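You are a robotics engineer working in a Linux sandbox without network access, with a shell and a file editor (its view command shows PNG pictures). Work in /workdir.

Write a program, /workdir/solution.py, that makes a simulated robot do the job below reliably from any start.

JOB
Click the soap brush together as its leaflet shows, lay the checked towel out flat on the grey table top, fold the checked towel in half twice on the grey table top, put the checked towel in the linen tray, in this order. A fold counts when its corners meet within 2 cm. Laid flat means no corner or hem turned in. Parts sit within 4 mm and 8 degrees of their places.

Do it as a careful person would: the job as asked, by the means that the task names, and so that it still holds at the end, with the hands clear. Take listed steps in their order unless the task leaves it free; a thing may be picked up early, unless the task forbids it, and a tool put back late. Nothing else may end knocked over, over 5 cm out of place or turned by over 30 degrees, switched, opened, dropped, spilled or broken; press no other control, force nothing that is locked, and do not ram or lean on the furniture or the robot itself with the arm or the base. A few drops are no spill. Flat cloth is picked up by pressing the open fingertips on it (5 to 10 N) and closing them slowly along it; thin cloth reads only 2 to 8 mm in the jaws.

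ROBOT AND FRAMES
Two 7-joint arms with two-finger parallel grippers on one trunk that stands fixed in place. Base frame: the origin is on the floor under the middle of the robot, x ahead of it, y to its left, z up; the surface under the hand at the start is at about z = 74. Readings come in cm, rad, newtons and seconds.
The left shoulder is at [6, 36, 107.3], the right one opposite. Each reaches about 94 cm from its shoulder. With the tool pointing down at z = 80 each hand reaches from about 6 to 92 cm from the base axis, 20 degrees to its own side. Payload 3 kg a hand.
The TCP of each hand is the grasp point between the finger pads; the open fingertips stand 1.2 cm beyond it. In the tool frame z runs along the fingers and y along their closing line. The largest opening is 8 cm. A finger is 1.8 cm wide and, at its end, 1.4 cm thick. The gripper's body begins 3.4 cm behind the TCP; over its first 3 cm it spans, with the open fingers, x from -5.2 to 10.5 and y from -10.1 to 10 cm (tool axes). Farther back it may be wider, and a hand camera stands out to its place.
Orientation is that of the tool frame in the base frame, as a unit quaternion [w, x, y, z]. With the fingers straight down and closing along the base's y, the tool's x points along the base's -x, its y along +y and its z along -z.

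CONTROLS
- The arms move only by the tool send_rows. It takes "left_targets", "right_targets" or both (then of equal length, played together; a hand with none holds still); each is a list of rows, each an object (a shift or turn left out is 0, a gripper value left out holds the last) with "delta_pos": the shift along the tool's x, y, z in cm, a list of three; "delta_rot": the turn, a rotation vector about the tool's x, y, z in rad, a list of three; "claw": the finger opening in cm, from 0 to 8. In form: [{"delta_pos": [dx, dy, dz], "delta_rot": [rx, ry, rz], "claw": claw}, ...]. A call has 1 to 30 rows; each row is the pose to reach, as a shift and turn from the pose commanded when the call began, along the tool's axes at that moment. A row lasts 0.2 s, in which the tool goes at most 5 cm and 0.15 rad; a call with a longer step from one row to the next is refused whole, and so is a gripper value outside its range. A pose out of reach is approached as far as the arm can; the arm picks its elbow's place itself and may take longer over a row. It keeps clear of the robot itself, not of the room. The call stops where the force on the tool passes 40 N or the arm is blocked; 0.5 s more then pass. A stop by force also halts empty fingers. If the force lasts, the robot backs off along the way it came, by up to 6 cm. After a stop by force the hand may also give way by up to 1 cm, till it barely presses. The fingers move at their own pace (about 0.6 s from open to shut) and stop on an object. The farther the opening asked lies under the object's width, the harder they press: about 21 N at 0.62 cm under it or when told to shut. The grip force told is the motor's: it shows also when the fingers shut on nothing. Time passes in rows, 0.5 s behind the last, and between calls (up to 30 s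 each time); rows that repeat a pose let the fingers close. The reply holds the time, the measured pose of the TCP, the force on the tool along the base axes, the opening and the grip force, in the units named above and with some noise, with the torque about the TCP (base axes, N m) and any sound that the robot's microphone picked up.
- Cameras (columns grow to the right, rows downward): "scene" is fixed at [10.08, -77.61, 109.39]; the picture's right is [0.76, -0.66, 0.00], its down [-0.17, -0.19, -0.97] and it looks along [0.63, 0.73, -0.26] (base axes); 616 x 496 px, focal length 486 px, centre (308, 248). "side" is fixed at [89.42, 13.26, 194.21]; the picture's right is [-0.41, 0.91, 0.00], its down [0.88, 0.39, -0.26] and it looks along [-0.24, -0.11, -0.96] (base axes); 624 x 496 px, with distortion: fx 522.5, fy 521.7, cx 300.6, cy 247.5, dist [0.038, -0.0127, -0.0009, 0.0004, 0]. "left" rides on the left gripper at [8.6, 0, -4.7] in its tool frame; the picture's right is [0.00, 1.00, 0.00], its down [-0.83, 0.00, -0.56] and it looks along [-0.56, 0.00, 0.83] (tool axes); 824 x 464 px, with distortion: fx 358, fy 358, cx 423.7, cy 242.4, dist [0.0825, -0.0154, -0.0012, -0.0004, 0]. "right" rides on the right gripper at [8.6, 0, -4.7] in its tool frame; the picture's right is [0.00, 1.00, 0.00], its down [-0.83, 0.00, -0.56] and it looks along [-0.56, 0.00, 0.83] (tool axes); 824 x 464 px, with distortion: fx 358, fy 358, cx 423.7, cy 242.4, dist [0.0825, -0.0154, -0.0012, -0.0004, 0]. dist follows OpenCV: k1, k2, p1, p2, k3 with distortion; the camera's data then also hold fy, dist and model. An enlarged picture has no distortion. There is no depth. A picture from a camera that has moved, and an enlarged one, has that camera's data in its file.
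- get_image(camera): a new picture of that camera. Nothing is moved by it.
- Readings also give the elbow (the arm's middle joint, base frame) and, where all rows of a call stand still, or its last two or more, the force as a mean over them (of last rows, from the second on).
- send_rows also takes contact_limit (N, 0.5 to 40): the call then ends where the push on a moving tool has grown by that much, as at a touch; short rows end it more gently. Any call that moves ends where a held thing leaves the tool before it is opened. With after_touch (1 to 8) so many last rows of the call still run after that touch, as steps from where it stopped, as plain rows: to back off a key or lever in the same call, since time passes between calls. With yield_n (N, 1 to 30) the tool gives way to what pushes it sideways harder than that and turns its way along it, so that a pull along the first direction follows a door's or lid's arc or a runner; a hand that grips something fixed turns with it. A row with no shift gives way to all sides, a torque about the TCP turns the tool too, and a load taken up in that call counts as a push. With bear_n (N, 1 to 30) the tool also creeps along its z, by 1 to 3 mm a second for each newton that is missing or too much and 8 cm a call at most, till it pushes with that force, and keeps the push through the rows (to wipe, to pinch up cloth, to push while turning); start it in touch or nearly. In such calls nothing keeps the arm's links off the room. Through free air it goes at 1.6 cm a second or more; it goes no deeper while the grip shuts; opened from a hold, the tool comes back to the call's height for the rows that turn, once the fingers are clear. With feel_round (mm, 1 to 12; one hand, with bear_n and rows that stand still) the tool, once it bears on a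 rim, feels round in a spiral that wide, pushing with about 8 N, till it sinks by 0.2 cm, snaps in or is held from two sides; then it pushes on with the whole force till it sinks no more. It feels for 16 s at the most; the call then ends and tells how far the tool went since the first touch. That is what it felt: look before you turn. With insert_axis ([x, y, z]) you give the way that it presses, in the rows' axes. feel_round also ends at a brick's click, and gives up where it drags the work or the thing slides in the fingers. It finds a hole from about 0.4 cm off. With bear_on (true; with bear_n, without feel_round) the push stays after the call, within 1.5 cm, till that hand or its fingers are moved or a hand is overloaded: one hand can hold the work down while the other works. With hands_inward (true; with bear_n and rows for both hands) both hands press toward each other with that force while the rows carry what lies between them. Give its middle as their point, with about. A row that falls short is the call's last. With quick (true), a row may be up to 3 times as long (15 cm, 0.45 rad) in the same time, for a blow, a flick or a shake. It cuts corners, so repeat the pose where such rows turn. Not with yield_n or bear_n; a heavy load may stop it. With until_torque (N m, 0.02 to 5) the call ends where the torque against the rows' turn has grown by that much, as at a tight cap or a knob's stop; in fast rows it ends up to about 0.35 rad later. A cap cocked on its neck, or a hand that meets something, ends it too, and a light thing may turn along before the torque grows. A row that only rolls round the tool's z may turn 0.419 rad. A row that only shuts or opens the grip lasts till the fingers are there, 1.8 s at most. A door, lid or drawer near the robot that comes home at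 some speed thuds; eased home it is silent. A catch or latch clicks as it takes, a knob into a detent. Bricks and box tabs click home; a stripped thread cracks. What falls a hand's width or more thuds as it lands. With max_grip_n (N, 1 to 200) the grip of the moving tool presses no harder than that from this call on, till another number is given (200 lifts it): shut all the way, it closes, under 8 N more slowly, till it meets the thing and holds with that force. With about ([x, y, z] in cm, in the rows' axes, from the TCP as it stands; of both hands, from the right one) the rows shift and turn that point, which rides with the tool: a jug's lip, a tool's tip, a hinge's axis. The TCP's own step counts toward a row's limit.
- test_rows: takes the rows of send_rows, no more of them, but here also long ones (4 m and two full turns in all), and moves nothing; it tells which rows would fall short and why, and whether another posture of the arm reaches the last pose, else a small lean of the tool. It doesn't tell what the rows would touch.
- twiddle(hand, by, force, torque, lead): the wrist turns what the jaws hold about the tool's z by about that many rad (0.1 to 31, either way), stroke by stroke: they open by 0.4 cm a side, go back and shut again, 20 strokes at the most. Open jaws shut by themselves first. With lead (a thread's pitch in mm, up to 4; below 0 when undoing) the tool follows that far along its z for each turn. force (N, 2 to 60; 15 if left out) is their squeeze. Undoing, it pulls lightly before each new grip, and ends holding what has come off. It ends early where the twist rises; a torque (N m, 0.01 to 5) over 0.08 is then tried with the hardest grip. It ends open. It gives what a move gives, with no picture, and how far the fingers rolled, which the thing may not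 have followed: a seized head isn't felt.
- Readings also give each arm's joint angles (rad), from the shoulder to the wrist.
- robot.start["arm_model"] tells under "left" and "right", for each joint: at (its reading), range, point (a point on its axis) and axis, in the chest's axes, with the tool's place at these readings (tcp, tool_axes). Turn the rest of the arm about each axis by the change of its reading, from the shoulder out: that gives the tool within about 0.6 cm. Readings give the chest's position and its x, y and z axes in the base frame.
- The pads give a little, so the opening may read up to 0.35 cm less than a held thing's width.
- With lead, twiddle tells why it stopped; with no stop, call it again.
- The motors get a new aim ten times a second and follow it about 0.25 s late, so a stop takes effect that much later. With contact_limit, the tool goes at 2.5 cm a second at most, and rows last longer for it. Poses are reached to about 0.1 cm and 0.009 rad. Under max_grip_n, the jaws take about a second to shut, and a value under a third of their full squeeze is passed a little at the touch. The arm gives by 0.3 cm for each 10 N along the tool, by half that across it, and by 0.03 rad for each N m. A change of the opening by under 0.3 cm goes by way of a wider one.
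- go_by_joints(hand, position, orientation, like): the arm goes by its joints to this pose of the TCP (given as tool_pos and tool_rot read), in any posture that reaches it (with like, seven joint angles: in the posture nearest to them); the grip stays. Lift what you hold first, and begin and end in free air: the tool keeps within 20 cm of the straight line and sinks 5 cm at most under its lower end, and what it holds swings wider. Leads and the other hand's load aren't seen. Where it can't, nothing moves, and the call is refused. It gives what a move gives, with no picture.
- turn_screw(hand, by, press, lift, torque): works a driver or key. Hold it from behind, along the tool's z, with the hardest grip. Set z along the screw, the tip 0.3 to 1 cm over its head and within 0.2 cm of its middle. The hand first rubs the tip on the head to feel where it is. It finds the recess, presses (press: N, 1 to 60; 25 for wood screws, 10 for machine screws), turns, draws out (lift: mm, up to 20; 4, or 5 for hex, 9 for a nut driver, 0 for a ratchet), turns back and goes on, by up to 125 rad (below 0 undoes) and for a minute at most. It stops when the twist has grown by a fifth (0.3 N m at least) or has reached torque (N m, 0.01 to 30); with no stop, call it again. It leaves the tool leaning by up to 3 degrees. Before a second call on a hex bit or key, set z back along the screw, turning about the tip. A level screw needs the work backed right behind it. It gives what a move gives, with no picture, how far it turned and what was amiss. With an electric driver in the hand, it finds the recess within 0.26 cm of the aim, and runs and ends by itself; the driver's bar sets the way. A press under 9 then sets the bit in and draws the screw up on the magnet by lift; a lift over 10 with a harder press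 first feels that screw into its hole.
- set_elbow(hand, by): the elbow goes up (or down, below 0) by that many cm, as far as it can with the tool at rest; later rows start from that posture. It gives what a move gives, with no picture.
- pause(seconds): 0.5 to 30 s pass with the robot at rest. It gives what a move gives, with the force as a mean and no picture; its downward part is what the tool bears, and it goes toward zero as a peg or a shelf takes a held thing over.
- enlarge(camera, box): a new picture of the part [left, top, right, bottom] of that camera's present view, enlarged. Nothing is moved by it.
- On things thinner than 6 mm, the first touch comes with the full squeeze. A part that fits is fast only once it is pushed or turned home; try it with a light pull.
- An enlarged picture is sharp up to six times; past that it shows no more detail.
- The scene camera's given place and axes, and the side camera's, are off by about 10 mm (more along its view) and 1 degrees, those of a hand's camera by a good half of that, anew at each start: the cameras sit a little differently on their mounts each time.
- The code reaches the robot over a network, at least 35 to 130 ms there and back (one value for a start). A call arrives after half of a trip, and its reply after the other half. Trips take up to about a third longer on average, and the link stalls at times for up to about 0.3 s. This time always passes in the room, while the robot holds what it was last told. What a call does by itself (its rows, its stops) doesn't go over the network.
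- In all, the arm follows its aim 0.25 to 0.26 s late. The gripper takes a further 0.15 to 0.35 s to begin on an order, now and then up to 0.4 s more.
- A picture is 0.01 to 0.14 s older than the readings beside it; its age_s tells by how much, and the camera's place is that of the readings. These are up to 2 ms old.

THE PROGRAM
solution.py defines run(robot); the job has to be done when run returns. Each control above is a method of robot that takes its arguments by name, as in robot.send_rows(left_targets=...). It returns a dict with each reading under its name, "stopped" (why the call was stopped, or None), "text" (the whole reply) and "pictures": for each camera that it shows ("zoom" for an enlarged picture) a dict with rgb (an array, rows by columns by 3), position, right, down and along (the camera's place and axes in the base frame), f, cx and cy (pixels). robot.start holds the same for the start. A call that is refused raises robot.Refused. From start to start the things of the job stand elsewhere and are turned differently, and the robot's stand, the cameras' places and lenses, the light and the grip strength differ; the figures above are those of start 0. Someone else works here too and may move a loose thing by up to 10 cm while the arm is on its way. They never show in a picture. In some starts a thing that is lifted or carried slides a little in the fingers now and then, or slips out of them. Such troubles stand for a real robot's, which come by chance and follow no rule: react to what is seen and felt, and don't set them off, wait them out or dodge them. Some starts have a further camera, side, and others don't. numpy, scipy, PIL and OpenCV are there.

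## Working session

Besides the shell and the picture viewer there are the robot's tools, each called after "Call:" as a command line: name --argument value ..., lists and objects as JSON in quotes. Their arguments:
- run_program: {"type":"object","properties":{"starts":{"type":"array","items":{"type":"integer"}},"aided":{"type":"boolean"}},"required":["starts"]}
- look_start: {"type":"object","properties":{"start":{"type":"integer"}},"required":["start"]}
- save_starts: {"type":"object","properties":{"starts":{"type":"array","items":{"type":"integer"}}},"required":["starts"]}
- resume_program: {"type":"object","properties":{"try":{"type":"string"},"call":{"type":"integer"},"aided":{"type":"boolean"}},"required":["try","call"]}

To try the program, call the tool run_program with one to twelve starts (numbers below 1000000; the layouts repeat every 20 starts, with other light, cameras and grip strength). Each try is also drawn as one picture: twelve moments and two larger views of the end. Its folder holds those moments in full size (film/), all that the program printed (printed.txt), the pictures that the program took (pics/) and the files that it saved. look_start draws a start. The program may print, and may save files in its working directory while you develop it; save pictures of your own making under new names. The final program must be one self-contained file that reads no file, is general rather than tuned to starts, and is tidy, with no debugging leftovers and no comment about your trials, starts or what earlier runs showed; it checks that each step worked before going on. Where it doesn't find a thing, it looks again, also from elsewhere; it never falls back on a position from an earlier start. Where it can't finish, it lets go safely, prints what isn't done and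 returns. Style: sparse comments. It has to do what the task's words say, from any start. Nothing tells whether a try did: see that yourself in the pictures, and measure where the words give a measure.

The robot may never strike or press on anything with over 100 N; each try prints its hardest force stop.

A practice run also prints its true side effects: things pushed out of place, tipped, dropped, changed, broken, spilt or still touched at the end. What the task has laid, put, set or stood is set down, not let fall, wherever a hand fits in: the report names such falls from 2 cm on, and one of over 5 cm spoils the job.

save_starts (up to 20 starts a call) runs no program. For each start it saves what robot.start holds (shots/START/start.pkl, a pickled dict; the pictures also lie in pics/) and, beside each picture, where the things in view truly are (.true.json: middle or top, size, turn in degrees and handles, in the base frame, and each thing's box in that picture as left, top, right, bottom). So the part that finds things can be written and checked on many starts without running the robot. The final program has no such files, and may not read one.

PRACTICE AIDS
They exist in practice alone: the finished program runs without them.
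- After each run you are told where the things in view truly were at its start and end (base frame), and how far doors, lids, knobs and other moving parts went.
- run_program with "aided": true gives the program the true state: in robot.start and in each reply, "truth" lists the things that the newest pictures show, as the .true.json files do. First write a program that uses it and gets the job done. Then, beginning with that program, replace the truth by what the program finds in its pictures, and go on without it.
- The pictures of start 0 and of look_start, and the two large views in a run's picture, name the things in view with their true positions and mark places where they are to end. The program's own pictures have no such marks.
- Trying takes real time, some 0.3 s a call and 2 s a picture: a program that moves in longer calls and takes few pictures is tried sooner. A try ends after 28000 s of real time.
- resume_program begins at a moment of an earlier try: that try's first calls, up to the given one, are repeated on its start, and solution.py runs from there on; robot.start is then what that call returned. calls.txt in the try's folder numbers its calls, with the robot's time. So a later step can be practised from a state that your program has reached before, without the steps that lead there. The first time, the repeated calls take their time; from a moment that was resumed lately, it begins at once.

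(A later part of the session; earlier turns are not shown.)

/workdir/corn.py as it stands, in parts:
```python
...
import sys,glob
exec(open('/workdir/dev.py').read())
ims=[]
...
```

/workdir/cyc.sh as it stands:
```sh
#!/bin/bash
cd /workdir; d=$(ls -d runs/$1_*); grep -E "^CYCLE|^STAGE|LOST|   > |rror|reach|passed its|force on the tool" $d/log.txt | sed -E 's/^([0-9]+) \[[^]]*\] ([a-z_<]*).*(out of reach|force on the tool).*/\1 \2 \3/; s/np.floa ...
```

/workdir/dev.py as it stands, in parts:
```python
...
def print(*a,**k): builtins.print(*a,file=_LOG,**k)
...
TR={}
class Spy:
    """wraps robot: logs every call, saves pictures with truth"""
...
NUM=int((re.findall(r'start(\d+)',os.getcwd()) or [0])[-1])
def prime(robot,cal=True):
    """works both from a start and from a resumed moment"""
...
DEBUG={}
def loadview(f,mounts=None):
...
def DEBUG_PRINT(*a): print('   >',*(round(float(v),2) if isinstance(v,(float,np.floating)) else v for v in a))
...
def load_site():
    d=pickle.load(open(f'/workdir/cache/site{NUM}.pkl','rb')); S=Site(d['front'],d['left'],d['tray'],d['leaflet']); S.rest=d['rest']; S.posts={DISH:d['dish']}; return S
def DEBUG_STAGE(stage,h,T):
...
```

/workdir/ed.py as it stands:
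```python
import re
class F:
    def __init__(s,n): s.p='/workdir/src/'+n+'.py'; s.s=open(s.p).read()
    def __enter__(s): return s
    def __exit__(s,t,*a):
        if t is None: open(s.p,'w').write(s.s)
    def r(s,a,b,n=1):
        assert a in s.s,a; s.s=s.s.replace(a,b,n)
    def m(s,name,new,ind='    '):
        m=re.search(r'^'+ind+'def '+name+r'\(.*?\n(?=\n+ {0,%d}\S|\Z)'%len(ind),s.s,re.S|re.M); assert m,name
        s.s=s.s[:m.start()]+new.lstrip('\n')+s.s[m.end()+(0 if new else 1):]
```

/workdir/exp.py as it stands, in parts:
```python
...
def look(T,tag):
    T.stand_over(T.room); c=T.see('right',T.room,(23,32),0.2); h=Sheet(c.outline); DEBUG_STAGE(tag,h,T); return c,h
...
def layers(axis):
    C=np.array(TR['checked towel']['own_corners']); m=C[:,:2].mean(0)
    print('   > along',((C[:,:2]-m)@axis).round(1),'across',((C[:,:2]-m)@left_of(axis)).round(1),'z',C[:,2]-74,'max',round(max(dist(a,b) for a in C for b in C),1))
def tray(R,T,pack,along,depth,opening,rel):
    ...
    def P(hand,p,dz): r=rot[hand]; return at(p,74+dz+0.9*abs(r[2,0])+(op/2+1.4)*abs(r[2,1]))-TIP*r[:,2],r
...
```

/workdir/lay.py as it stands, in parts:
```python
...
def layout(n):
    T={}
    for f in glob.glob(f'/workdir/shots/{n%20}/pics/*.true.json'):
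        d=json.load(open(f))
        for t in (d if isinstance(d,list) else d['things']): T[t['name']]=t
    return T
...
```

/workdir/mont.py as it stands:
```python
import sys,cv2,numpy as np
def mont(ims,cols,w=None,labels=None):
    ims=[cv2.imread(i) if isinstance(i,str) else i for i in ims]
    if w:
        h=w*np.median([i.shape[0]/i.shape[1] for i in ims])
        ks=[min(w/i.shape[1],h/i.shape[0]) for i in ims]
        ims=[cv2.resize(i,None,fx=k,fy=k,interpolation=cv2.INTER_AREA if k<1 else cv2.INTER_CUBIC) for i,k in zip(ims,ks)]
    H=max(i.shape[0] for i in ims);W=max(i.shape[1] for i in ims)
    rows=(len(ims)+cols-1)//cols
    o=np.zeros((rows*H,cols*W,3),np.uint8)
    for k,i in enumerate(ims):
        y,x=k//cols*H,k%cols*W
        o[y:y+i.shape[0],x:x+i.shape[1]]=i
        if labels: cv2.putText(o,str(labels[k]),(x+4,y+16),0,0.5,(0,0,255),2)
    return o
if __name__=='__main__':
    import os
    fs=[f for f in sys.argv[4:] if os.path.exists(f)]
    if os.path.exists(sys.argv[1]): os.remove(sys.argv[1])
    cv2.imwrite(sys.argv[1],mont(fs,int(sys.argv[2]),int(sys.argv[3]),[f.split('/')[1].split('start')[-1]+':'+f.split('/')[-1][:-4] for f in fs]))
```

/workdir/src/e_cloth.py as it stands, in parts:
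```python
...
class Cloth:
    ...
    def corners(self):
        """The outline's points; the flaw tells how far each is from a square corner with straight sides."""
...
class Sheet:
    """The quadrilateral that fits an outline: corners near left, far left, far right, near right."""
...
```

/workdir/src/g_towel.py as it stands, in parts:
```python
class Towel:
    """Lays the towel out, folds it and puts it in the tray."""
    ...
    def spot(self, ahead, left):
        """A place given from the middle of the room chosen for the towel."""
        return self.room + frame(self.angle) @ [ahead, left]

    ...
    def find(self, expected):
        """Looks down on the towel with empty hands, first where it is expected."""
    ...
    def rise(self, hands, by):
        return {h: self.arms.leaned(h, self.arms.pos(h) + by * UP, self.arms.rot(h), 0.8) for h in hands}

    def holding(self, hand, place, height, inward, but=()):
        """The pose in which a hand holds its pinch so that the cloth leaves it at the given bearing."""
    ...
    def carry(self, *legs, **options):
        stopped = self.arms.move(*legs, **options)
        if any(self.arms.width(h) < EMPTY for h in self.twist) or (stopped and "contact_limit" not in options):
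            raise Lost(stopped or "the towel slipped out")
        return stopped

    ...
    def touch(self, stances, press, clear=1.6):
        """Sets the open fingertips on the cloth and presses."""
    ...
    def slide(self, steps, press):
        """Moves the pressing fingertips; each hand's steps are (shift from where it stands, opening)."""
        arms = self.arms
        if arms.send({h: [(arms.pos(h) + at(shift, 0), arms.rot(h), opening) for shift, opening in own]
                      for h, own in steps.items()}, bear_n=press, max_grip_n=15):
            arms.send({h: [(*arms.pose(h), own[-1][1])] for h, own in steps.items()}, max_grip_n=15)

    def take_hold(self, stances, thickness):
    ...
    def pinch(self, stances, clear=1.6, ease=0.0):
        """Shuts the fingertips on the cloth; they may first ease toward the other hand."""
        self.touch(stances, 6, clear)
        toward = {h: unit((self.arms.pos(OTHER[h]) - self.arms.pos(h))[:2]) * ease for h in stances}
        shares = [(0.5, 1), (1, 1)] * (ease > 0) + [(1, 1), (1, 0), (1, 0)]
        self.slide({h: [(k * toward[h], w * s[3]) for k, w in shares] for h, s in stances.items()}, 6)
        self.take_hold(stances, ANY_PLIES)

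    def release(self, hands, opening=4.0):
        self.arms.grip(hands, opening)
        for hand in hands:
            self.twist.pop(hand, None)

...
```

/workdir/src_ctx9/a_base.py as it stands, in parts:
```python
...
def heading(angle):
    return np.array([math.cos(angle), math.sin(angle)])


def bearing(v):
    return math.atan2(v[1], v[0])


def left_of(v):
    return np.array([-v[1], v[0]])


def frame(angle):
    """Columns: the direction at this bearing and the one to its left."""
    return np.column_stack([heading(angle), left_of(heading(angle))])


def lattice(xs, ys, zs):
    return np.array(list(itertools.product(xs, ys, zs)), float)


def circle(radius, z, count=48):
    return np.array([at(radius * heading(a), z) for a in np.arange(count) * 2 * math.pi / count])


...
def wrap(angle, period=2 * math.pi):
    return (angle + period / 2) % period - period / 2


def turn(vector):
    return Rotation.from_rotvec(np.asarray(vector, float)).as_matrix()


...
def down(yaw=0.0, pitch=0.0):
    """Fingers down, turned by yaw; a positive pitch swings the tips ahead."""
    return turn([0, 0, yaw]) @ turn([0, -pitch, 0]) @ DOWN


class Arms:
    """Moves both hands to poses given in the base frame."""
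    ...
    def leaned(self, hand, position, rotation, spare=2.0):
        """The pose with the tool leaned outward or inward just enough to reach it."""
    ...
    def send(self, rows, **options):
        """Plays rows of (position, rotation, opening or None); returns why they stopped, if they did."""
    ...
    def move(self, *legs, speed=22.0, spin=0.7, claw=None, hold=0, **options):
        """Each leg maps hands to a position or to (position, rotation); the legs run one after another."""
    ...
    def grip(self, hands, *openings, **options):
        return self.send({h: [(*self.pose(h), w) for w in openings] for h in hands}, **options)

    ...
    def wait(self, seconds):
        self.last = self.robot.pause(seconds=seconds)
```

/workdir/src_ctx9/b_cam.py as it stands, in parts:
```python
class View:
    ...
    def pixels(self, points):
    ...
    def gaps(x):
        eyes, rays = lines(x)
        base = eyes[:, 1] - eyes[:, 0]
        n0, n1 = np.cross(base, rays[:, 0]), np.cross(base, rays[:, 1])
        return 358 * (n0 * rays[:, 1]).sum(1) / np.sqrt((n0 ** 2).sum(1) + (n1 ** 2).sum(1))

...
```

```bash
cd /workdir && cut -c1-150 runs/117_start19/log.txt | awk '{k=$0; sub(/^[^ ]+ [^ ]+ [^ ]+ [^ ]+ /,"",k); if(k==p) printf "%s,%s,%s,%s ",$1,$2,$3,$4; else printf "\n%s // ",$0; p=k}'
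```

```text
-20 32 1 0.2 right hand would fall short: row 2, 3, 4, 5 (row 2: joint 4 at its end (1 is at the shoulder); short by 8.8 cm and 0.89 rad; no clear pos // 
-20 32 1 0.4 right hand would fall short: row 2, 3, 4, 5 (row 2: joint 4 at its end (1 is at the shoulder); short by 8.1 cm and 0.698 rad; no clear po // 
-20 32 1 0.6 right hand would fall short: row 2, 3, 4, 5 (row 2: joint 4 at its end (1 is at the shoulder); short by 7.3 cm and 0.524 rad; no clear po // 
-20 32 1 0.8 right hand would fall short: row 2, 3, 4, 5 (row 2: the arm would meet the robot's body; short by 6.3 cm and 0.367 rad; another posture o // 
-20 32 -1 0.2 right hand would fall short: row 2, 3, 4, 5 (row 2: joint 4 at its end (1 is at the shoulder); short by 8.7 cm and 0.873 rad; no clear p // 
-20 32 -1 0.4 right hand would fall short: row 2, 3, 4, 5 (row 2: joint 4 at its end (1 is at the shoulder); short by 8.0 cm and 0.681 rad; no clear p // 
-20 32 -1 0.6 right hand would fall short: row 2, 3, 4, 5 (row 2: joint 4 at its end (1 is at the shoulder); short by 7.1 cm and 0.506 rad; no clear p // 
-20 32 -1 0.8 right hand would fall short: row 2, 3, 4 (row 2: joint 4 at its end (1 is at the shoulder); short by 5.8 cm and 0.332 rad; another postu // 
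-20 38 1 0.2 right hand would fall short: row 4, 5 (row 4: the arm would meet the robot's body; short by 9.5 cm and 0.0 rad; no clear posture reaches  // 
-20 38 1 0.4 right hand would fall short: row 4, 5 (row 4: the arm would meet the robot's body; short by 4.9 cm and 0.0 rad; another posture of the ar // 
-20 38 1 0.6 every row is in reach // -20,38,1,0.8 
-20 38 -1 0.2 right hand would fall short: row 4, 5 (row 4: the arm would meet the robot's body; short by 9.5 cm and 0.0 rad; no clear posture reaches // 
-20 38 -1 0.4 right hand would fall short: row 4, 5 (row 4: the arm would meet the robot's body; short by 4.9 cm and 0.0 rad; another posture of the a // 
-20 38 -1 0.6 every row is in reach // -20,38,-1,0.8 
-10 32 1 0.2 right hand would fall short: row 4, 5 (row 4: the arm would meet the robot's body; short by 8.6 cm and 0.0 rad; no clear posture reaches  // 
-10 32 1 0.4 right hand would fall short: row 4, 5 (row 4: the arm would meet the robot's body; short by 6.6 cm and 0.0 rad; no clear posture reaches  // 
-10 32 1 0.6 right hand would fall short: row 4, 5 (row 4: the arm would meet the robot's body; short by 4.9 cm and 0.0 rad; no clear posture reaches  // 
-10 32 1 0.8 right hand would fall short: row 4 (row 4: the arm would meet the robot's body; short by 3.1 cm and 0.0 rad; another posture of the arm r // 
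-10 32 -1 0.2 right hand would fall short: row 4, 5 (row 4: the arm would meet the robot's body; short by 9.9 cm and 0.0 rad; no clear posture reaches // 
-10 32 -1 0.4 right hand would fall short: row 4, 5 (row 4: the arm would meet the robot's body; short by 6.2 cm and 0.0 rad; no clear posture reaches // 
-10 32 -1 0.6 right hand would fall short: row 4, 5 (row 4: the arm would meet the robot's body; short by 4.7 cm and 0.0 rad; no clear posture reaches // 
-10 32 -1 0.8 right hand would fall short: row 4 (row 4: the arm would meet the robot's body; short by 2.9 cm and 0.0 rad; another posture of the arm  // 
-10 38 1 0.2 right hand would fall short: row 4, 5 (row 4: the arm would meet the robot's body; short by 2.0 cm and 0.0 rad; no clear posture reaches  // 
-10 38 1 0.4 every row is in reach // -10,38,1,0.6 -10,38,1,0.8 
-10 38 -1 0.2 right hand would fall short: row 4, 5 (row 4: the arm would meet the robot's body; short by 9.4 cm and 0.0 rad; no clear posture reaches // 
-10 38 -1 0.4 right hand would fall short: row 4, 5 (row 4: the arm would meet the robot's body; short by 5.6 cm and 0.0 rad; another posture of the a // 
-10 38 -1 0.6 right hand would fall short: row 4, 5 (row 4: the arm would meet the robot's body; short by 0.6 cm and 0.0 rad; another posture of the a // 
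-10 38 -1 0.8 every row is in reach // 
0 32 1 0.2 right hand would fall short: row 4, 5 (row 4: the arm would meet the robot's body; short by 8.7 cm and 0.0 rad; no clear posture reaches th // 
0 32 1 0.4 right hand would fall short: row 4, 5 (row 4: the arm would meet the robot's body; short by 6.8 cm and 0.0 rad; no clear posture reaches th // 
0 32 1 0.6 right hand would fall short: row 4, 5 (row 4: the arm would meet the robot's body; short by 5.0 cm and 0.0 rad; no clear posture reaches th // 
0 32 1 0.8 right hand would fall short: row 4 (row 4: the arm would meet the robot's body; short by 3.2 cm and 0.0 rad; another posture of the arm rea // 
0 32 -1 0.2 right hand would fall short: row 2, 3, 4, 5 (row 2: joint 2, 7 at its end (1 is at the shoulder); short by 3.6 cm and 0.349 rad; no clear  // 
0 32 -1 0.4 right hand would fall short: row 2, 3, 4, 5 (row 2: joint 2, 7 at its end (1 is at the shoulder); short by 2.6 cm and 0.209 rad; no clear  // 
0 32 -1 0.6 right hand would fall short: row 2, 3, 4, 5 (row 2: joint 2, 7 at its end (1 is at the shoulder); short by 1.0 cm and 0.07 rad; no clear p // 
0 32 -1 0.8 right hand would fall short: row 3, 4 (row 3: joint 2, 7 at its end (1 is at the shoulder); short by 2.8 cm and 0.0 rad; another posture o // 
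0 38 1 0.2 right hand would fall short: row 4, 5 (row 4: the arm would meet the robot's body; short by 1.4 cm and 0.0 rad; no clear posture reaches th // 
0 38 1 0.4 every row is in reach // 0,38,1,0.6 0,38,1,0.8 
0 38 -1 0.2 right hand would fall short: row 2, 3, 4, 5 (row 2: the arm would meet the robot's body; short by 3.8 cm and 0.471 rad; no clear posture r // 
0 38 -1 0.4 right hand would fall short: row 2, 3, 4, 5 (row 2: the arm would meet the robot's body; short by 2.7 cm and 0.262 rad; another posture of // 
0 38 -1 0.6 right hand would fall short: row 2, 3, 4, 5 (row 2: the arm would meet the robot's body; short by 1.4 cm and 0.122 rad; another posture of // 
0 38 -1 0.8 right hand would fall short: row 3, 4 (row 3: the arm would meet the robot's body; short by 1.8 cm and 0.0 rad; another posture of the arm // 
```

```bash
cd /workdir && grep -h "held thing left" runs/*/log.txt | sed -E 's/^[0-9]+ \[[^]]*\] ([a-z_<]*).*/\1/' | sort | uniq -c | sort -rn | head -20; grep "held thing left" runs/*/log.txt | grep -vE "slide<|take_hold|release<" | cut -c1-130 | tail -22; grep -n "^STAGE" runs/084_start79/log.txt | cut -c1-120 | head -12
```

```text
     15 
      6 hover<put_on
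      5 trail<unravel
      4 take_hold<pinch
      3 stretch<lift_apart
      2 trypinch
      2 slide<scoop
      2 slide<plough
      2 let_go<stow
      1 pinch<spread
      1 pinch<open_diagonal
      1 lay
      1 [211|60.6] up l:[61.58, 4.74, 82.84] w0.02 g15.2 F[-0.5  2.3  2.2] r:[63.6, -20.29, 87.38] w0.52 g4.4 F[-0.9  0.7  1.1] ['stopped in row 4 (left hand): the held thing left the tool; the commanded pose is now the measured one']
      1 <run_path>.Lost: stopped in row 3 (right hand): the held thing left the tool; the commanded pose is now the measured one
      1    > LOST stopped in row 7 (left hand): the held thing left the tool; the commanded pose is now the measured one
      1    > LOST stopped in row 3 (right hand): the held thing left the tool; the commanded pose is now the measured one
      1    > LOST stopped in row 3 (left hand): the held thing left the tool; the commanded pose is now the measured one
      1    > LOST stopped in row 15 (right hand): the held thing left the tool; the commanded pose is now the measured one
      1    > LOST stopped in row 14 (right hand): the held thing left the tool; the commanded pose is now the measured one
      1    > LOST stopped in row 14 (left hand): the held thing left the tool; the commanded pose is now the measured one
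runs/032_start27/log.txt:316 [1311|673.2] pinch<open_diagonal r:[67.8,0.0,75.6] w0.0 g31 F[0,0,-1] stopped in row 3 (right hand): 
runs/032_start31/log.txt:151 [388|243.0] let_go<stow l:[53.0,39.4,80.3] w0.28 g7 F[0,0,1] r:[69.0,8.2,78.7] w0.0 g4 F[-1,0,3] stop
runs/037_start20/log.txt:139 [272|412.6] trypinch r:[44.2,-25.4,76.5] w0.0 g0 F[0,0,0] stops so far: 1, the hardest at 40 N stoppe
runs/037_start20/log.txt:147 [295|425.1] trypinch r:[44.1,-25.4,76.4] w0.0 g6 F[-1,0,0] stops so far: 1, the hardest at 40 N stopp
runs/043_start27/log.txt:180 [524|308.0] pinch<spread l:[75.2,28.4,75.9] w0.0 g0 F[1,0,0] r:[75.9,-12.4,75.9] w0.33 g18 F[0,0,0] s
runs/063_start44/log.txt:207 [548|366.6] trail<unravel l:[64.0,11.2,100.1] w0.02 g21 F[-2,-4,3] r:[62.8,-21.4,95.1] w8.03 g0 F[-2,
runs/063_start44/log.txt:   > LOST stopped in row 7 (left hand): the held thing left the tool; the commanded pose is now the measu
runs/084_start73/log.txt:74 [82|93.1] hover<put_on l:[61.2,13.5,85.4] w0.0 g22 F[1,-1,0] stopped in row 7 (left hand): the held th
runs/102_start80/log.txt:623 [2798|1399.4] trail<unravel l:[55.1,58.5,110.6] w8.0 g0 F[-1,1,0] r:[58.8,15.4,120.8] w0.0 g18 F[-1,1
runs/102_start80/log.txt:   > LOST stopped in row 14 (right hand): the held thing left the tool; the commanded pose is now the mea
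runs/102_start81/log.txt:240 [1054|456.9] trail<unravel l:[68.8,-5.6,117.6] w0.0 g10 F[0,-1,1] r:[57.2,-52.7,112.5] w7.97 g0 F[0,-
runs/102_start81/log.txt:   > LOST stopped in row 14 (left hand): the held thing left the tool; the commanded pose is now the meas
runs/102_start81/log.txt:615 [2722|1366.0] stretch<lift_apart l:[74.0,24.6,113.4] w1.07 g15 F[0,1,0] r:[73.8,-31.6,113.1] w0.0 g4 
runs/102_start81/log.txt:   > LOST stopped in row 3 (right hand): the held thing left the tool; the commanded pose is now the meas
runs/102_start87/log.txt:140 [379|210.4] stretch<lift_apart l:[69.4,36.0,113.1] w0.0 g12 F[0,0,1] r:[70.3,-19.1,113.2] w0.25 g16 F
runs/102_start87/log.txt:   > LOST stopped in row 3 (left hand): the held thing left the tool; the commanded pose is now the measu
runs/102_start93/log.txt:74 [135|91.9] hover<put_on l:[61.0,13.4,85.3] w0.0 g13 F[1,-1,-1] stopped in row 7 (left hand): the held 
runs/102_start95/log.txt:301 [1384|589.5] stretch<lift_apart l:[69.4,26.1,113.0] w0.21 g0 F[-1,1,0] r:[70.7,-28.0,113.4] w0.41 g14
runs/102_start96/log.txt:327 [1120|590.3] trail<unravel l:[57.7,59.2,109.4] w7.98 g0 F[-1,3,0] r:[63.5,17.7,122.3] w0.0 g23 F[-1,2
runs/102_start96/log.txt:   > LOST stopped in row 15 (right hand): the held thing left the tool; the commanded pose is now the mea
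runs/102_start97/log.txt:318 [1479|646.4] trail<unravel l:[54.4,-20.6,102.7] w0.0 g0 F[0,2,2] r:[58.0,-49.3,120.5] w8.0 g0 F[1,0,-
runs/102_start97/log.txt:   > LOST stopped in row 11 (left hand): the held thing left the tool; the commanded pose is now the meas
108:STAGE -1 @111  open 0.24
157:STAGE -1 @146 mid[-1.  1.] L[43.8 41.6] W[32.4 32.4] r1.6 b0.6 a0.896 open 0.88
167:STAGE -1 @153 mid[-1.  1.] L[43.7 43.9] W[32.5 33.2] r1.3 b0.3 a0.932 open 0.91
177:STAGE -1 @160 mid[-0.  1.] L[44.2 43.6] W[32.3 33.3] r1.3 b0.4 a0.929 open 0.91
195:STAGE -1 @172  open 0.84
213:STAGE -1 @184 mid[-2. -1.] L[44.7 44.2] W[33.1 32.9] r1.0 b0.6 a0.946 open 0.93
223:STAGE -1 @191 mid[-1. -1.] L[44.7 46.7] W[32.6 33.4] r0.8 b0.6 a0.980 open 0.95
233:STAGE 0 @198 mid[-2. -1.] L[47.3 46.2] W[32.7 33.4] r0.6 b0.6 a0.999 open 0.97
250:STAGE 1 @212 mid[-5. -0.] L[47.5 47.2] W[16.8 16.8] r0.8 b0.5 a0.511 open 0.51 PAIRS [-0.2 -0.3] [-0.3 -0.1]
268:STAGE -1 @225  open 0.26
340:STAGE -1 @277  open 0.54
389:STAGE -1 @312  open 0.91
```

```bash
cd /workdir && cat > e2.py <<'EOF'
from ed import F
with F('g_towel') as f:
    f.m('both','''
    def both(self, ahead, span, height, slant=0.0, left=0.0, veer=0.0):
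        """Poses for both hands abreast; the slant turns their pinches toward cloth that lies ahead."""
        return {h: self.holding(h, self.spot(*(frame(veer) @ [0, SIDE[h] * span / 2] + [ahead, left])), height,
                                self.angle + veer - SIDE[h] * (math.pi / 2 - slant)) for h in HANDS}
''')
    f.m('fold_lengthwise','''
    def fold_lengthwise(self, sheet):
        """Lifts the towel by the middle of its short hems, so that it hangs double, and draws it on over the table's edge."""
        a, b, c, d = sheet.corners
        places = {"left": (a + b) / 2 - 2.2 * sheet.left, "right": (c + d) / 2 + 2.2 * sheet.left}
        self.pinch({h: self.stance(h, p, bearing(-SIDE[h] * sheet.left), False, 5.0) for h, p in places.items()})
        span, brink, veer = self.span(), self.site.front - self.room[0], 0.17 - self.angle
        end = lattice((-15, 2), (-LONG / 2,), (0,)) @ turn([0, 0, self.angle + veer]).T
        left = next((k for k in np.arange(0, 5, 0.5)
                     if self.site.gaps(end + at(self.spot(brink + 22, k), TABLE)).min() > 3), 5)
        DEBUG_PRINT("left", left)
        self.carry(self.rise(HANDS, 12), self.both(-2, span, 18), self.both(brink - 7, span, 17), speed=15, hold=2)
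        self.carry(*(self.both(brink + run, span, height, 0, share * left, share * veer)
                     for run, height, share in ((-7, 5, 0.2), (6, 4, 0.6), (22, 1.5, 1))), speed=13)
        self.release(HANDS)
''')
    f.m('scoop','')
    f.m('fold_across','''
    def fold_across(self, strip):
        """Sweeps the doubled towel's left end up against a resting fingertip and lays it over onto the right end."""
        hand, inward = "left", bearing(-strip.left)

        def rolled(pose, roll):
            return pose and (pose[0], turn(at(-roll * strip.ahead, 0)) @ pose[1], *pose[2:])

        place = strip.corners[:2].mean(0) - 1.25 * strip.left
        stances = {hand: rolled(self.stance(hand, place, inward, True, 6.5), 0.035)}
        self.arms.go("right", self.aside("right"))
        self.touch(stances, 6, 3)
        self.slide({hand: [((w - 6.5) / 2 * strip.left, w) for w in (*np.arange(6, 0.9, -0.5), 1.0)]}, 6)
        self.arms.grip([hand], 0, max_grip_n=16)
        self.take_hold(stances, ALL_PLIES)
        path = (42, 5, 0), (35, 12, 0), (26, 16, 0.05), (14, 12, 0.1), (6.7, 5, 0.1), (4.2, 2, 0.1)
        self.carry(*({hand: rolled(self.holding(hand, strip.corners[2:].mean(0) + short * strip.left, height, inward), roll)}
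                     for short, height, roll in path), speed=13)
        self.release([hand], 6.0)

    def swing(self, pack):
        """Pushes the folded towel round by its long crease until the short one juts over the table's edge."""
        arms, hand = self.arms, "right"
        middle, nose, length, width = pack.middle, pack.left, pack.lengths.mean(), pack.widths.mean()
        goal = np.array([self.site.front - JUT + length / 2, middle[1] - 3])
        for share in (0.6, 1.1):
            angle = wrap(math.pi - bearing(nose))
            pivot = np.linalg.solve(np.eye(2) - frame(angle), goal - frame(angle) @ middle)
            push = left_of(nose)
            place = middle + 5.8 * nose - (width / 2 + 0.9) * push
            stance = self.stance(hand, place - 1.2 * push, bearing(push), False, 8.0, share * angle)
            self.touch({hand: stance}, 2, 2.5)
            height, rotation = arms.pos(hand)[2], arms.rot(hand)
            arms.send({hand: [(at(pivot + frame(a) @ (place - pivot), height), turn(a * UP) @ rotation, None)
                              for a in np.linspace(0, share * angle, 14)]}, bear_n=2)
            arms.go(hand, arms.pos(hand) + at(-1.5 * frame(share * angle) @ push, 0.3), speed=8)
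            DEBUG_PRINT("pivot", ((pivot - middle) @ frame(bearing(-push))).round(1))
            pack = Sheet(self.find(goal + [2, 0]).outline)
            nose = pack.left * np.sign(pack.left @ nose)
            middle = pack.middle + (length - pack.lengths.mean()) / 2 * nose
            DEBUG_PRINT("swung", round(math.degrees(bearing(nose)) % 360), (middle - goal).round(1))
        return middle + length / 2 * nose

    def take_jutting(self, hand, place):
        """Slips the lower finger under the cloth that juts over the table's edge, raises it and shuts the other on it."""
        arms, upright = self.arms, down(math.pi / 2)
        tilted = turn([0, -0.72, 0]) @ upright

        def pose(ahead, height, opening=8.0, rotation=tilted):
            finger = np.array([self.site.front + ahead, place[1], TABLE + height])
            return finger - opening / 2 * rotation[:, 1] - TIP * rotation[:, 2], rotation

        self.carry(*({hand: p} for p in (pose(-6, 8, 8, upright), pose(-6, 3, 8, upright), pose(-5, -2.5), pose(-4, -3.4))),
                   claw={hand: 8})
        DEBUG["pic"]()
        self.carry({hand: pose(-0.6, -3.4)}, speed=8)
        DEBUG["pic"]()
        self.carry({hand: pose(-0.6, 0.6)}, speed=8)
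        DEBUG["pic"]()
        arms.send({hand: [(*pose(-0.6, 0.6, w), w) for w in np.linspace(7.5, 0, 13)]}, max_grip_n=16)
        self.take_hold({hand: (*arms.pose(hand), math.pi / 2)}, ALL_PLIES)
        DEBUG["pic"]()
''')
    f.m('put_in_tray','''
    def put_in_tray(self, pack):
        """Takes the folded towel by its short crease, lets it hang before the table and draws it in over the tray's rim."""
        hand, (middle, angle) = "right", self.site.tray
        crease = self.swing(pack)
        DEBUG["watch"](crease)
        self.take_jutting(hand, crease)
        self.carry(*({hand: self.holding(hand, crease + [run, 0], height, 0)}
                     for run, height in ((5, 6), (14, 18), (18, 27))), speed=15)
        brink = (self.site.front - middle[0]) / math.cos(angle)
        legs = [{hand: self.holding(hand, middle + run * heading(angle), height, angle, ("tray",))}
                for run, height in ((brink - 9, 27), (brink - 9, 7), (-15, 7), (-5, 6), (5, 4.5), (9.7, 2.6))]
        self.carry(legs[0], speed=15, hold=4)
        self.carry(*legs[1:], speed=12)
        self.release([hand], 5.0)
''')
    f.m('aside','''
    def aside(self, hand):
        return np.array([58, SIDE[hand] * max(46, SIDE[hand] * self.room[1] + 46), TABLE + 38]), down()
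''')
with F('e_cloth') as f:
    f.r('SHARP = 1.15','SHARP, JUT = 1.15, 2.8')
EOF
python3 e2.py; cat >> dev.py <<'EOF'
DEBUG['pic']=lambda:None; DEBUG['watch']=lambda p:None
def watching(T):
    A=T.arms; P=[0]
    def watch(p): P[0]=at(p,74); A.go('left',A.leaned('left',np.array([T.site.front-3,p[1]+32,84]),down(-1.57,0.72)),claw=8)
    DEBUG['watch']=watch; DEBUG['pic']=lambda:T.eyes.look('left',P[0]+lattice((-5,7),(-3,3),(-4,4)))
EOF
cat > solution.py <<'EOF'
exec(open('/workdir/dev.py').read()); exec(open('/workdir/exp.py').read())
@guarded
def run(robot):
    SHOW.clear(); R,A,E=prime(robot); T=Towel(A,E,load_site()); watching(T)
    h=Sheet(T.see('right',T.room,(23,32),0.2).outline); DEBUG_STAGE(0,h,T)
    T.fold_lengthwise(h); h=Sheet(T.find(T.room).outline); DEBUG_STAGE(1,h,T); print('   > ',h.corners.round(1).tolist())
    T.fold_across(h); h=Sheet(T.find(T.spot(0,-9)).outline); DEBUG_STAGE(2,h,T); layers(h.left)
    T.put_in_tray(h); h=Sheet(T.find(T.site.tray[0]).outline); DEBUG_STAGE(2,h,T); layers(h.left); print('   > in',((h.corners-T.site.tray[0])@frame(T.site.tray[1])).round(1).tolist())
EOF
```

```text
(no output)
```

Call:
resume_program --try "084_start79" --call 198 --aided true

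```text
start 79: the program ran to its end; ended at 436 s after 50 calls; force stops 1, the hardest at 40 N; side effects: none; picture: runs/118_start79/film.png
truly, at the start (base frame, cm): brush dish middle [82.0, 11.7, 75.0], turned 114.0 degrees; bristle head middle [58.4, 31.6, 76.1], turned -90.0 degrees; brush seal middle [83.3, 28.8, 74.9], turned -125.0 degrees; soap chamber middle [70.7, 13.5, 76.2], turned 113.0 degrees; push top middle [62.0, 24.0, 74.9], turned 41.0 degrees; checked towel middle [72.6, -1.7, 75.9], its own corners [[69.1, 10.2, 74.1], [76.8, 2.4, 74.1], [79.7, -0.7, 74.1], [63.6, -15.9, 74.1]], 24% lying open; grey table top top [82.7, -4.8, 74.0], turned -90.0 degrees; linen tray top [73.9, -39.5, 74.6], turned -94.0 degrees; ring rest middle [83.3, 28.8, 74.3], turned -125.0 degrees; linen tray middle [73.9, -39.5, 75.4], turned -94.0 degrees
truly, at the end (base frame, cm): brush dish middle [70.4, 38.1, 75.0], turned 109.0 degrees; bristle head middle [70.3, 38.2, 76.9], turned -91.0 degrees; brush seal middle [70.3, 38.2, 77.9], turned -124.0 degrees; soap chamber middle [70.3, 38.2, 80.4], turned 170.0 degrees; push top middle [70.3, 38.2, 82.9], turned 41.0 degrees; checked towel middle [60.5, -15.4, 74.3], its own corners [[71.4, -22.9, 74.7], [71.7, -23.3, 74.6], [71.9, -23.5, 74.3], [71.5, -23.2, 74.1]], 26% lying open; grey table top top [82.7, -4.8, 74.0], turned -90.0 degrees; linen tray top [73.9, -39.5, 74.6], turned -94.0 degrees; linen tray middle [73.9, -39.5, 75.4], turned -94.0 degrees; ring rest middle [83.3, 28.8, 74.3], turned -125.0 degrees
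```

```bash
cd /workdir && ./cyc.sh 118; tail -3 runs/118_start79/log.txt | cut -c1-200; python3 mont.py v/a.jpg 3 500 $(ls runs/118_start79/d/*.png | tail -n +4)
```

```text
STAGE 0 @004 mid[-2. -1.] L[47.3 46.3] W[32.7 33.4] r0.7 b0.7 a1.000 open 0.97;pinched l 0.27 r 0.28;left 2.5;STAGE 1 @015 mid[-3. 1.] L[47.7 47.4] W[16.8 17.1] r0.9 b0.5 a0.515 open 0.51 PAIRS [-0.2 -0.5] [-0.2 -0.4]; [[55.4, 22.2], [72.0, 24.9], [80.0, -21.9], [63.2, -24.9]];pinched l 0.45;STAGE 2 @028 mid[ -2. -10.] L[23.7 23.6] W[16.9 16.8] r0.4 b0.3 a0.257 open 0.26 SPREAD 1.0 [ 0.3 -0.1 -0.4 0.1];along [ 0.3 -0.1 -0.4 0.1] across [-0.4 0.1 0.3 -0. ] z [0.7 0.6 0.3 0.1] max 1.0;pivot [-3.6 -6. ];swung 145 [2.8 2.5];pivot [-3.3 -5.4];swung 180 [-0.5 -0.7];50 take_jutting<put_in_tray force on the tool; T.put_in_tray(h); h=Sheet(T.find(T.site.tray[0]).outline); DEBUG_STAGE(2,h,T); layers(h.left); print(' > in',((h.corners-T.site.tray[0])@frame(T.site.tray[1])).round(1).tolist());<run_path>.Lost: stopped in row 2 (right hand): the force on the tool passed its limit at 40 N (the readings are from after the stop); the commanded pose is now the measured one;
    raise Lost(stopped or "the towel slipped out")
<run_path>.Lost: stopped in row 2 (right hand): the force on the tool passed its limit at 40 N (the readings are from after the stop); the commanded pose is now the measured one
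```

View /workdir/v/a.jpg

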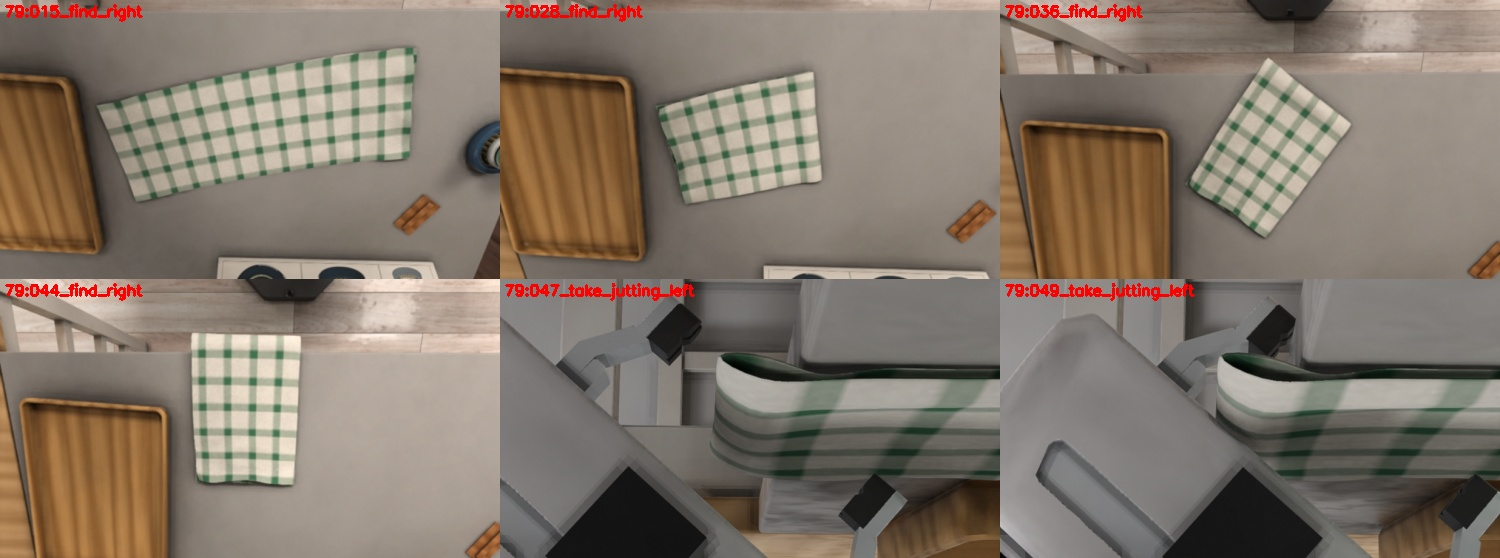

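```bash
cd /workdir && grep -E "take_jutting|swing" runs/118_start79/log.txt | cut -c1-120 | head -24; python3 - <<'EOF'
exec(open('/workdir/dev.py').read())
v=loadview('runs/118_start79/d/049_take_jutting_left.png',pickle.load(open('cache/m79.pkl','rb'))); im=v.rgb[:,:,::-1].copy()
p,r=v.arms.pose('right'); y=p[1]; print(p,r)
for q,c in [((52,y,74),(0,0,255)),((52,y,71),(0,0,255)),((52,y,68),(0,0,255)),(p+TIP*r[:,2]+4*r[:,1],(255,0,0)),(p+TIP*r[:,2]-4*r[:,1],(255,0,0)),((49,y,74),(0,255,255))]:
    cv2.circle(im,tuple(np.int32(v.pixels(np.array(q,float))).tolist()),3,c,-1)
cv2.imwrite('v/a.jpg',im)
EOF
```

```text
29 [134|399.7] touch<swing r:[78.4,-3.6,77.6] w7.98 g0 F[0,0,0]
30 [135|401.0] touch<swing r:[78.4,-3.8,75.7] w7.98 g0 F[1,0,1]
31 [136|402.1] touch<swing r:[78.4,-3.7,75.5] w7.98 g0 F[0,0,0]
32 [148|405.5] swing<put_in_tray r:[63.6,-1.0,75.3] w7.98 g0 F[0,1,1]
33 [151|406.2] swing<put_in_tray r:[64.4,0.3,75.6] w7.95 g0 F[0,0,0]
37 [158|413.4] touch<swing r:[65.0,-0.0,77.9] w7.95 g0 F[0,-1,0]
38 [160|414.8] touch<swing r:[65.1,-0.1,75.5] w7.95 g0 F[0,0,0]
39 [161|416.0] touch<swing r:[65.1,-0.1,75.3] w7.95 g0 F[0,0,0]
40 [174|419.3] swing<put_in_tray r:[54.5,-5.9,75.2] w7.95 g0 F[1,0,-1]
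41 [178|420.1] swing<put_in_tray r:[54.4,-4.4,75.5] w7.95 g0 F[0,1,0]
46 [191|433.7] take_jutting<put_in_tray r:[50.2,-15.0,74.2] w7.95 g0 F[0,0,0]
48 [194|434.9] take_jutting<put_in_tray r:[53.6,-15.1,74.1] w7.95 g0 F[0,0,0]
50 [197|435.9] take_jutting<put_in_tray r:[53.6,-15.0,74.6] w8.02 g1 F[1,0,-3] stops so far: 1, the hardest at 40 N stop
    self.take_jutting(hand, crease)
  File "/workdir/src/g_towel.py", line 446, in take_jutting
[ 53.6  -15.09  74.14] [[ 0.   -0.75  0.66]
 [-1.   -0.    0.  ]
 [ 0.   -0.66 -0.75]]
```

View /workdir/v/a.jpg

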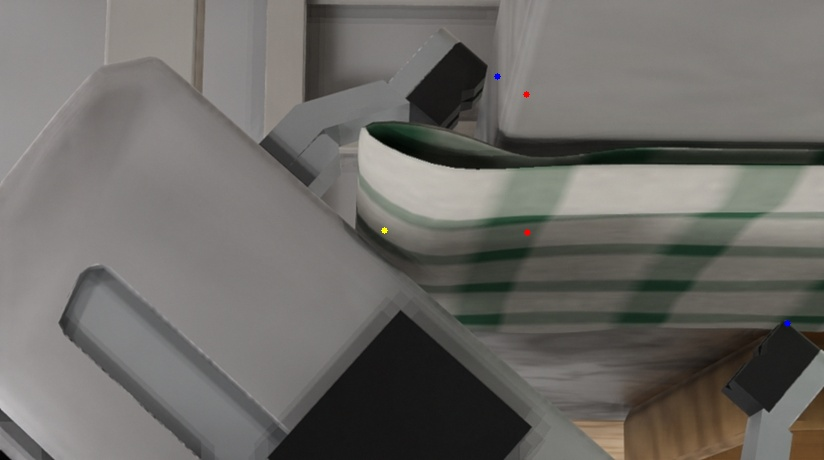

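```bash
cd /workdir && cat > solution.py <<'EOF'
exec(open('/workdir/dev.py').read())
@guarded
def run(robot):
    import lay
    TR.update(lay.layout(NUM)); R=Spy(robot); A=Arms(R); A.move({'left':(np.array([58,46,112.]),down())})
    front=TR['grey table top']['top'][0]-30.75; y=TR['linen tray'].get('top',TR['linen tray'].get('centre'))[1]+24; print('front',front,y)
    up=down(math.pi/2); ti=turn([0,-0.72,0])@up
    def pose(a,h,op=8.0,r=ti): return np.array([front+a,y,74+h])-op/2*r[:,1]-TIP*r[:,2],r
    A.go('right',pose(-6,18,8,up),pose(-6,3,8,up),pose(-5,-2.5),pose(-5,-3.4),claw=8); print(A.last['right_joint angles'])
    for h in(-1.5,-2.6,-3.6):
        A.go('right',pose(-3,h)); A.go('right',pose(0.5,h),contact_limit=3); A.wait(0.5); p,r=A.pose('right'); print('tip',p+TIP*r[:,2]+4*r[:,1]-[front,0,74]); A.go('right',pose(-3,h))
    A.go('right',pose(-1.5,0.6)); A.go('right',pose(-1.5,0.6,0),claw=0); A.go('right',pose(2,6,0,up))
EOF
```

```text
(no output)
```

Call:
run_program --starts '[10,12]' --aided true

```text
start 10: the program ran to its end; ended at 27 s after 17 calls; force stops 0; side effects: none; picture: runs/119_start10/film.png
truly, at the start (base frame, cm): brush dish middle [52.5, 22.1, 75.0], turned -77.0 degrees; bristle head middle [60.2, 7.0, 76.1], turned -24.0 degrees; brush seal middle [62.1, 33.2, 74.9], turned -78.0 degrees; soap chamber middle [38.2, 12.2, 76.2], turned 28.0 degrees; push top middle [34.7, 24.3, 74.9], turned 58.0 degrees; checked towel middle [55.9, -7.8, 76.0], its own corners [[52.2, 2.9, 74.1], [59.6, -4.5, 74.2], [62.4, -5.7, 74.1], [44.7, -15.4, 74.5]], 21% lying open; grey table top top [62.7, -9.8, 74.0], turned -90.0 degrees; linen tray top [53.2, -42.1, 74.6], turned -87.0 degrees; ring rest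 middle [62.1, 33.2, 74.3], turned -78.0 degrees; soap brush leaflet middle [79.9, 11.9, 87.3], turned -88.0 degrees; linen tray middle [53.2, -42.1, 75.4], turned -87.0 degrees
truly, at the end (base frame, cm): brush dish middle [52.5, 22.1, 75.0], turned -77.0 degrees; bristle head middle [60.2, 7.0, 76.1], turned -24.0 degrees; brush seal middle [62.1, 33.2, 74.9], turned -78.0 degrees; soap chamber middle [38.2, 12.2, 76.2], turned 28.0 degrees; push top middle [34.7, 24.3, 74.9], turned 58.0 degrees; checked towel middle [55.9, -7.8, 76.0], its own corners [[52.2, 2.9, 74.1], [59.6, -4.5, 74.2], [62.4, -5.7, 74.1], [44.7, -15.4, 74.5]], 21% lying open; grey table top top [62.7, -9.8, 74.0], turned -90.0 degrees; linen tray top [53.2, -42.1, 74.6], turned -87.0 degrees; linen tray middle [53.2, -42.1, 75.4], turned -87.0 degrees; ring rest middle [62.1, 33.2, 74.3], turned -78.0 degrees; door lever middle [97.2, 56.1, 102.1], turned to -0.0 degrees (shut 0.0, open 40.0)
truly, parts that move: door lever turns from 0 (shut) to 40 (open) degrees: -0 at the start, -0 to -0 on the way, -0 at the end

start 12: the program ran to its end; ended at 27 s after 17 calls; force stops 0; side effects: none; picture: runs/119_start12/film.png
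truly, at the start (base frame, cm): brush dish middle [61.7, 17.0, 75.0], turned -73.0 degrees; bristle head middle [41.1, 31.4, 76.1], turned 17.0 degrees; brush seal middle [61.0, 30.9, 74.9], turned -119.0 degrees; soap chamber middle [49.0, 22.4, 76.2], turned 15.0 degrees; push top middle [38.1, 16.8, 74.9], turned -37.0 degrees; checked towel middle [52.1, -12.5, 76.0], its own corners [[48.8, -0.5, 74.1], [56.5, -8.1, 74.1], [57.7, -10.4, 74.1], [43.0, -16.4, 76.5]], 22% lying open; grey table top top [62.8, -9.8, 74.0], turned -90.0 degrees; linen tray top [51.4, -40.0, 74.6], turned -82.0 degrees; linen tray middle [51.4, -40.0, 75.4], turned -82.0 degrees; ring rest middle [61.0, 30.9, 74.3], turned -119.0 degrees; soap brush leaflet middle [82.7, 6.7, 87.3], turned -90.0 degrees; door lever middle [97.2, 56.2, 102.1], turned to -0.0 degrees (shut 0.0, open 40.0)
truly, at the end (base frame, cm): brush dish middle [61.7, 17.0, 75.0], turned -73.0 degrees; bristle head middle [41.1, 31.4, 76.1], turned 17.0 degrees; brush seal middle [61.0, 30.9, 74.9], turned -119.0 degrees; soap chamber middle [49.0, 22.4, 76.2], turned 15.0 degrees; push top middle [38.1, 16.8, 74.9], turned -37.0 degrees; checked towel middle [52.1, -12.5, 76.0], its own corners [[48.8, -0.5, 74.1], [56.5, -8.1, 74.1], [57.7, -10.4, 74.1], [43.0, -16.4, 76.5]], 22% lying open; grey table top top [62.8, -9.8, 74.0], turned -90.0 degrees; linen tray top [51.4, -40.0, 74.6], turned -82.0 degrees; linen tray middle [51.4, -40.0, 75.4], turned -82.0 degrees; ring rest middle [61.0, 30.9, 74.3], turned -119.0 degrees; door lever middle [97.2, 56.2, 102.1], turned to -0.0 degrees (shut 0.0, open 40.0)
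truly, parts that move: door lever turns from 0 (shut) to 40 (open) degrees: -0 at the start, -0 to -0 on the way, -0 at the end
```

```bash
cd /workdir && cat runs/119_start1[02]/log.txt | cut -c1-190 | grep -vE "^[0-9]+ .*F\[.{5,8}\]$"
```

```text
front 31.950000000000003 -18.1
2 [6|9.7]  r:[29.2,-18.0,75.1] w8.01 g0 F[0,-1,0] right hand out of reach, approached as far as the arm can: row 23 (row 23: the arm would meet the robot's body
[-0.4, -1.309, 2.412, 2.761, 2.508, 0.346, -1.85]
4 [8|12.2]  r:[33.2,-18.0,76.0] w8.01 g0 F[-1,0,0] touch
tip [ -0.98 -18.03  -1.55]
8 [12|16.6]  r:[33.4,-18.1,75.0] w8.01 g0 F[-1,0,1] touch
tip [ -0.78 -18.1   -2.57]
12 [15|21.2]  r:[34.3,-18.2,73.9] w8.01 g0 F[-1,-1,-1] touch
tip [  0.16 -18.15  -3.65]
front 32.05 -16.0
2 [5|8.5]  r:[29.2,-16.0,75.1] w8.0 g0 F[0,-1,0] right hand out of reach, approached as far as the arm can: row 23 (row 23: the arm would meet the robot's body
[0.593, 0.316, 0.253, 2.84, -2.251, 0.768, 1.503]
4 [7|11.1]  r:[33.2,-16.0,76.1] w8.0 g0 F[-1,-1,0] touch
tip [ -1.08 -15.97  -1.43]
8 [11|15.5]  r:[33.5,-16.0,74.9] w8.0 g0 F[-1,-1,-1] touch
tip [ -0.82 -16.03  -2.67]
12 [14|20.2]  r:[34.2,-16.0,74.0] w8.0 g0 F[-1,-1,0] touch
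tip [ -0.09 -15.94  -3.58]
```

```bash
cd /workdir && cat > e2.py <<'EOF'
from ed import F
with F('g_towel') as f:
    f.m('take_jutting','''
    def take_jutting(self, hand, place):
        """Slips the lower finger under the cloth that juts over the table's edge, raises it and shuts the other on it."""
        def pose(ahead, height, tilt, opening=8.0):
            rotation = turn([0, -tilt, 0]) @ down(math.pi / 2)
            finger = np.array([self.site.front + ahead, place[1], TABLE + height])
            return finger - opening / 2 * rotation[:, 1] - TIP * rotation[:, 2], rotation

        self.carry(*({hand: pose(*p)} for p in ((-6, 9, 0), (-7, 3, 0), (-6.8, -2.8, 0.58))), claw={hand: 8})
        DEBUG["pic"]()
        self.carry(*({hand: pose(*p, 0.72)} for p in ((-4.6, -3.8), (-2.7, -3.5))), speed=8)
        DEBUG["pic"]()
        self.carry(*({hand: pose(*p, 0.72)} for p in ((-1.9, -1.5), (-1.7, 0.7))), speed=8)
        DEBUG["pic"]()
        self.arms.send({hand: [(*pose(-1.5, 0.8, 0.72, w), w) for w in np.linspace(7.5, 0, 13)]}, max_grip_n=16)
        self.take_hold({hand: (*self.arms.pose(hand), math.pi / 2)}, ALL_PLIES)
        DEBUG["pic"]()
''')
with F('e_cloth') as f:
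    f.r('1.15, 2.8','1.15, 4.0')
EOF
python3 e2.py; cat > solution.py <<'EOF'
exec(open('/workdir/dev.py').read()); exec(open('/workdir/exp.py').read())
@guarded
def run(robot):
    SHOW.clear(); R,A,E=prime(robot); T=Towel(A,E,load_site()); watching(T)
    h=Sheet(T.see('right',T.spot(0,-9),(23,32),0.2).outline); DEBUG_STAGE(2,h,T)
    T.put_in_tray(h); h=Sheet(T.find(T.site.tray[0]).outline); DEBUG_STAGE(2,h,T); layers(h.left); print('   > in',((h.corners-T.site.tray[0])@frame(T.site.tray[1])).round(1).tolist())
EOF
```

```text
(no output)
```

Call:
resume_program --try "118_start79" --call 226 --aided true

```text
start 79: the program ran to its end; ended at 435 s after 24 calls; force stops 0; side effects: none; picture: runs/120_start79/film.png
truly, at the start (base frame, cm): brush dish middle [82.0, 11.7, 75.0], turned 114.0 degrees; bristle head middle [58.4, 31.6, 76.1], turned -90.0 degrees; brush seal middle [83.3, 28.8, 74.9], turned -125.0 degrees; soap chamber middle [70.7, 13.5, 76.2], turned 113.0 degrees; push top middle [62.0, 24.0, 74.9], turned 41.0 degrees; checked towel middle [72.6, -1.7, 75.9], its own corners [[69.1, 10.2, 74.1], [76.8, 2.4, 74.1], [79.7, -0.7, 74.1], [63.6, -15.9, 74.1]], 24% lying open; grey table top top [82.7, -4.8, 74.0], turned -90.0 degrees; linen tray top [73.9, -39.5, 74.6], turned -94.0 degrees; ring rest middle [83.3, 28.8, 74.3], turned -125.0 degrees; linen tray middle [73.9, -39.5, 75.4], turned -94.0 degrees
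truly, at the end (base frame, cm): brush dish middle [70.4, 38.1, 75.0], turned 109.0 degrees; bristle head middle [70.3, 38.2, 76.9], turned -91.0 degrees; brush seal middle [70.3, 38.2, 77.9], turned -124.0 degrees; soap chamber middle [70.3, 38.2, 80.4], turned 170.0 degrees; push top middle [70.3, 38.2, 82.9], turned 41.0 degrees; checked towel middle [59.9, -15.3, 74.2], its own corners [[70.8, -22.6, 74.7], [71.1, -23.1, 74.6], [71.3, -23.3, 74.3], [70.9, -23.0, 74.1]], 25% lying open; grey table top top [82.7, -4.8, 74.0], turned -90.0 degrees; linen tray top [73.9, -39.5, 74.6], turned -94.0 degrees; linen tray middle [73.9, -39.5, 75.4], turned -94.0 degrees; ring rest middle [83.3, 28.8, 74.3], turned -125.0 degrees
```

```bash
cd /workdir && ./cyc.sh 120; python3 mont.py v/a.jpg 3 500 $(ls runs/120_start79/d/*.png | tail -n 6)
```

```text
STAGE 2 @004 mid[ -2. -10.] L[23.7 23.6] W[16.9 16.8] r0.4 b0.3 a0.257 open 0.26 SPREAD 1.0 [ 0.3 -0.1 -0.4 0.1];pivot [-4.3 -6.6];swung 146 [3.6 2.6];pivot [-4.5 -6.1];swung 180 [-0. -0.6];24 take_jutting<put_in_tray out of reach; T.put_in_tray(h); h=Sheet(T.find(T.site.tray[0]).outline); DEBUG_STAGE(2,h,T); layers(h.left); print(' > in',((h.corners-T.site.tray[0])@frame(T.site.tray[1])).round(1).tolist());
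```

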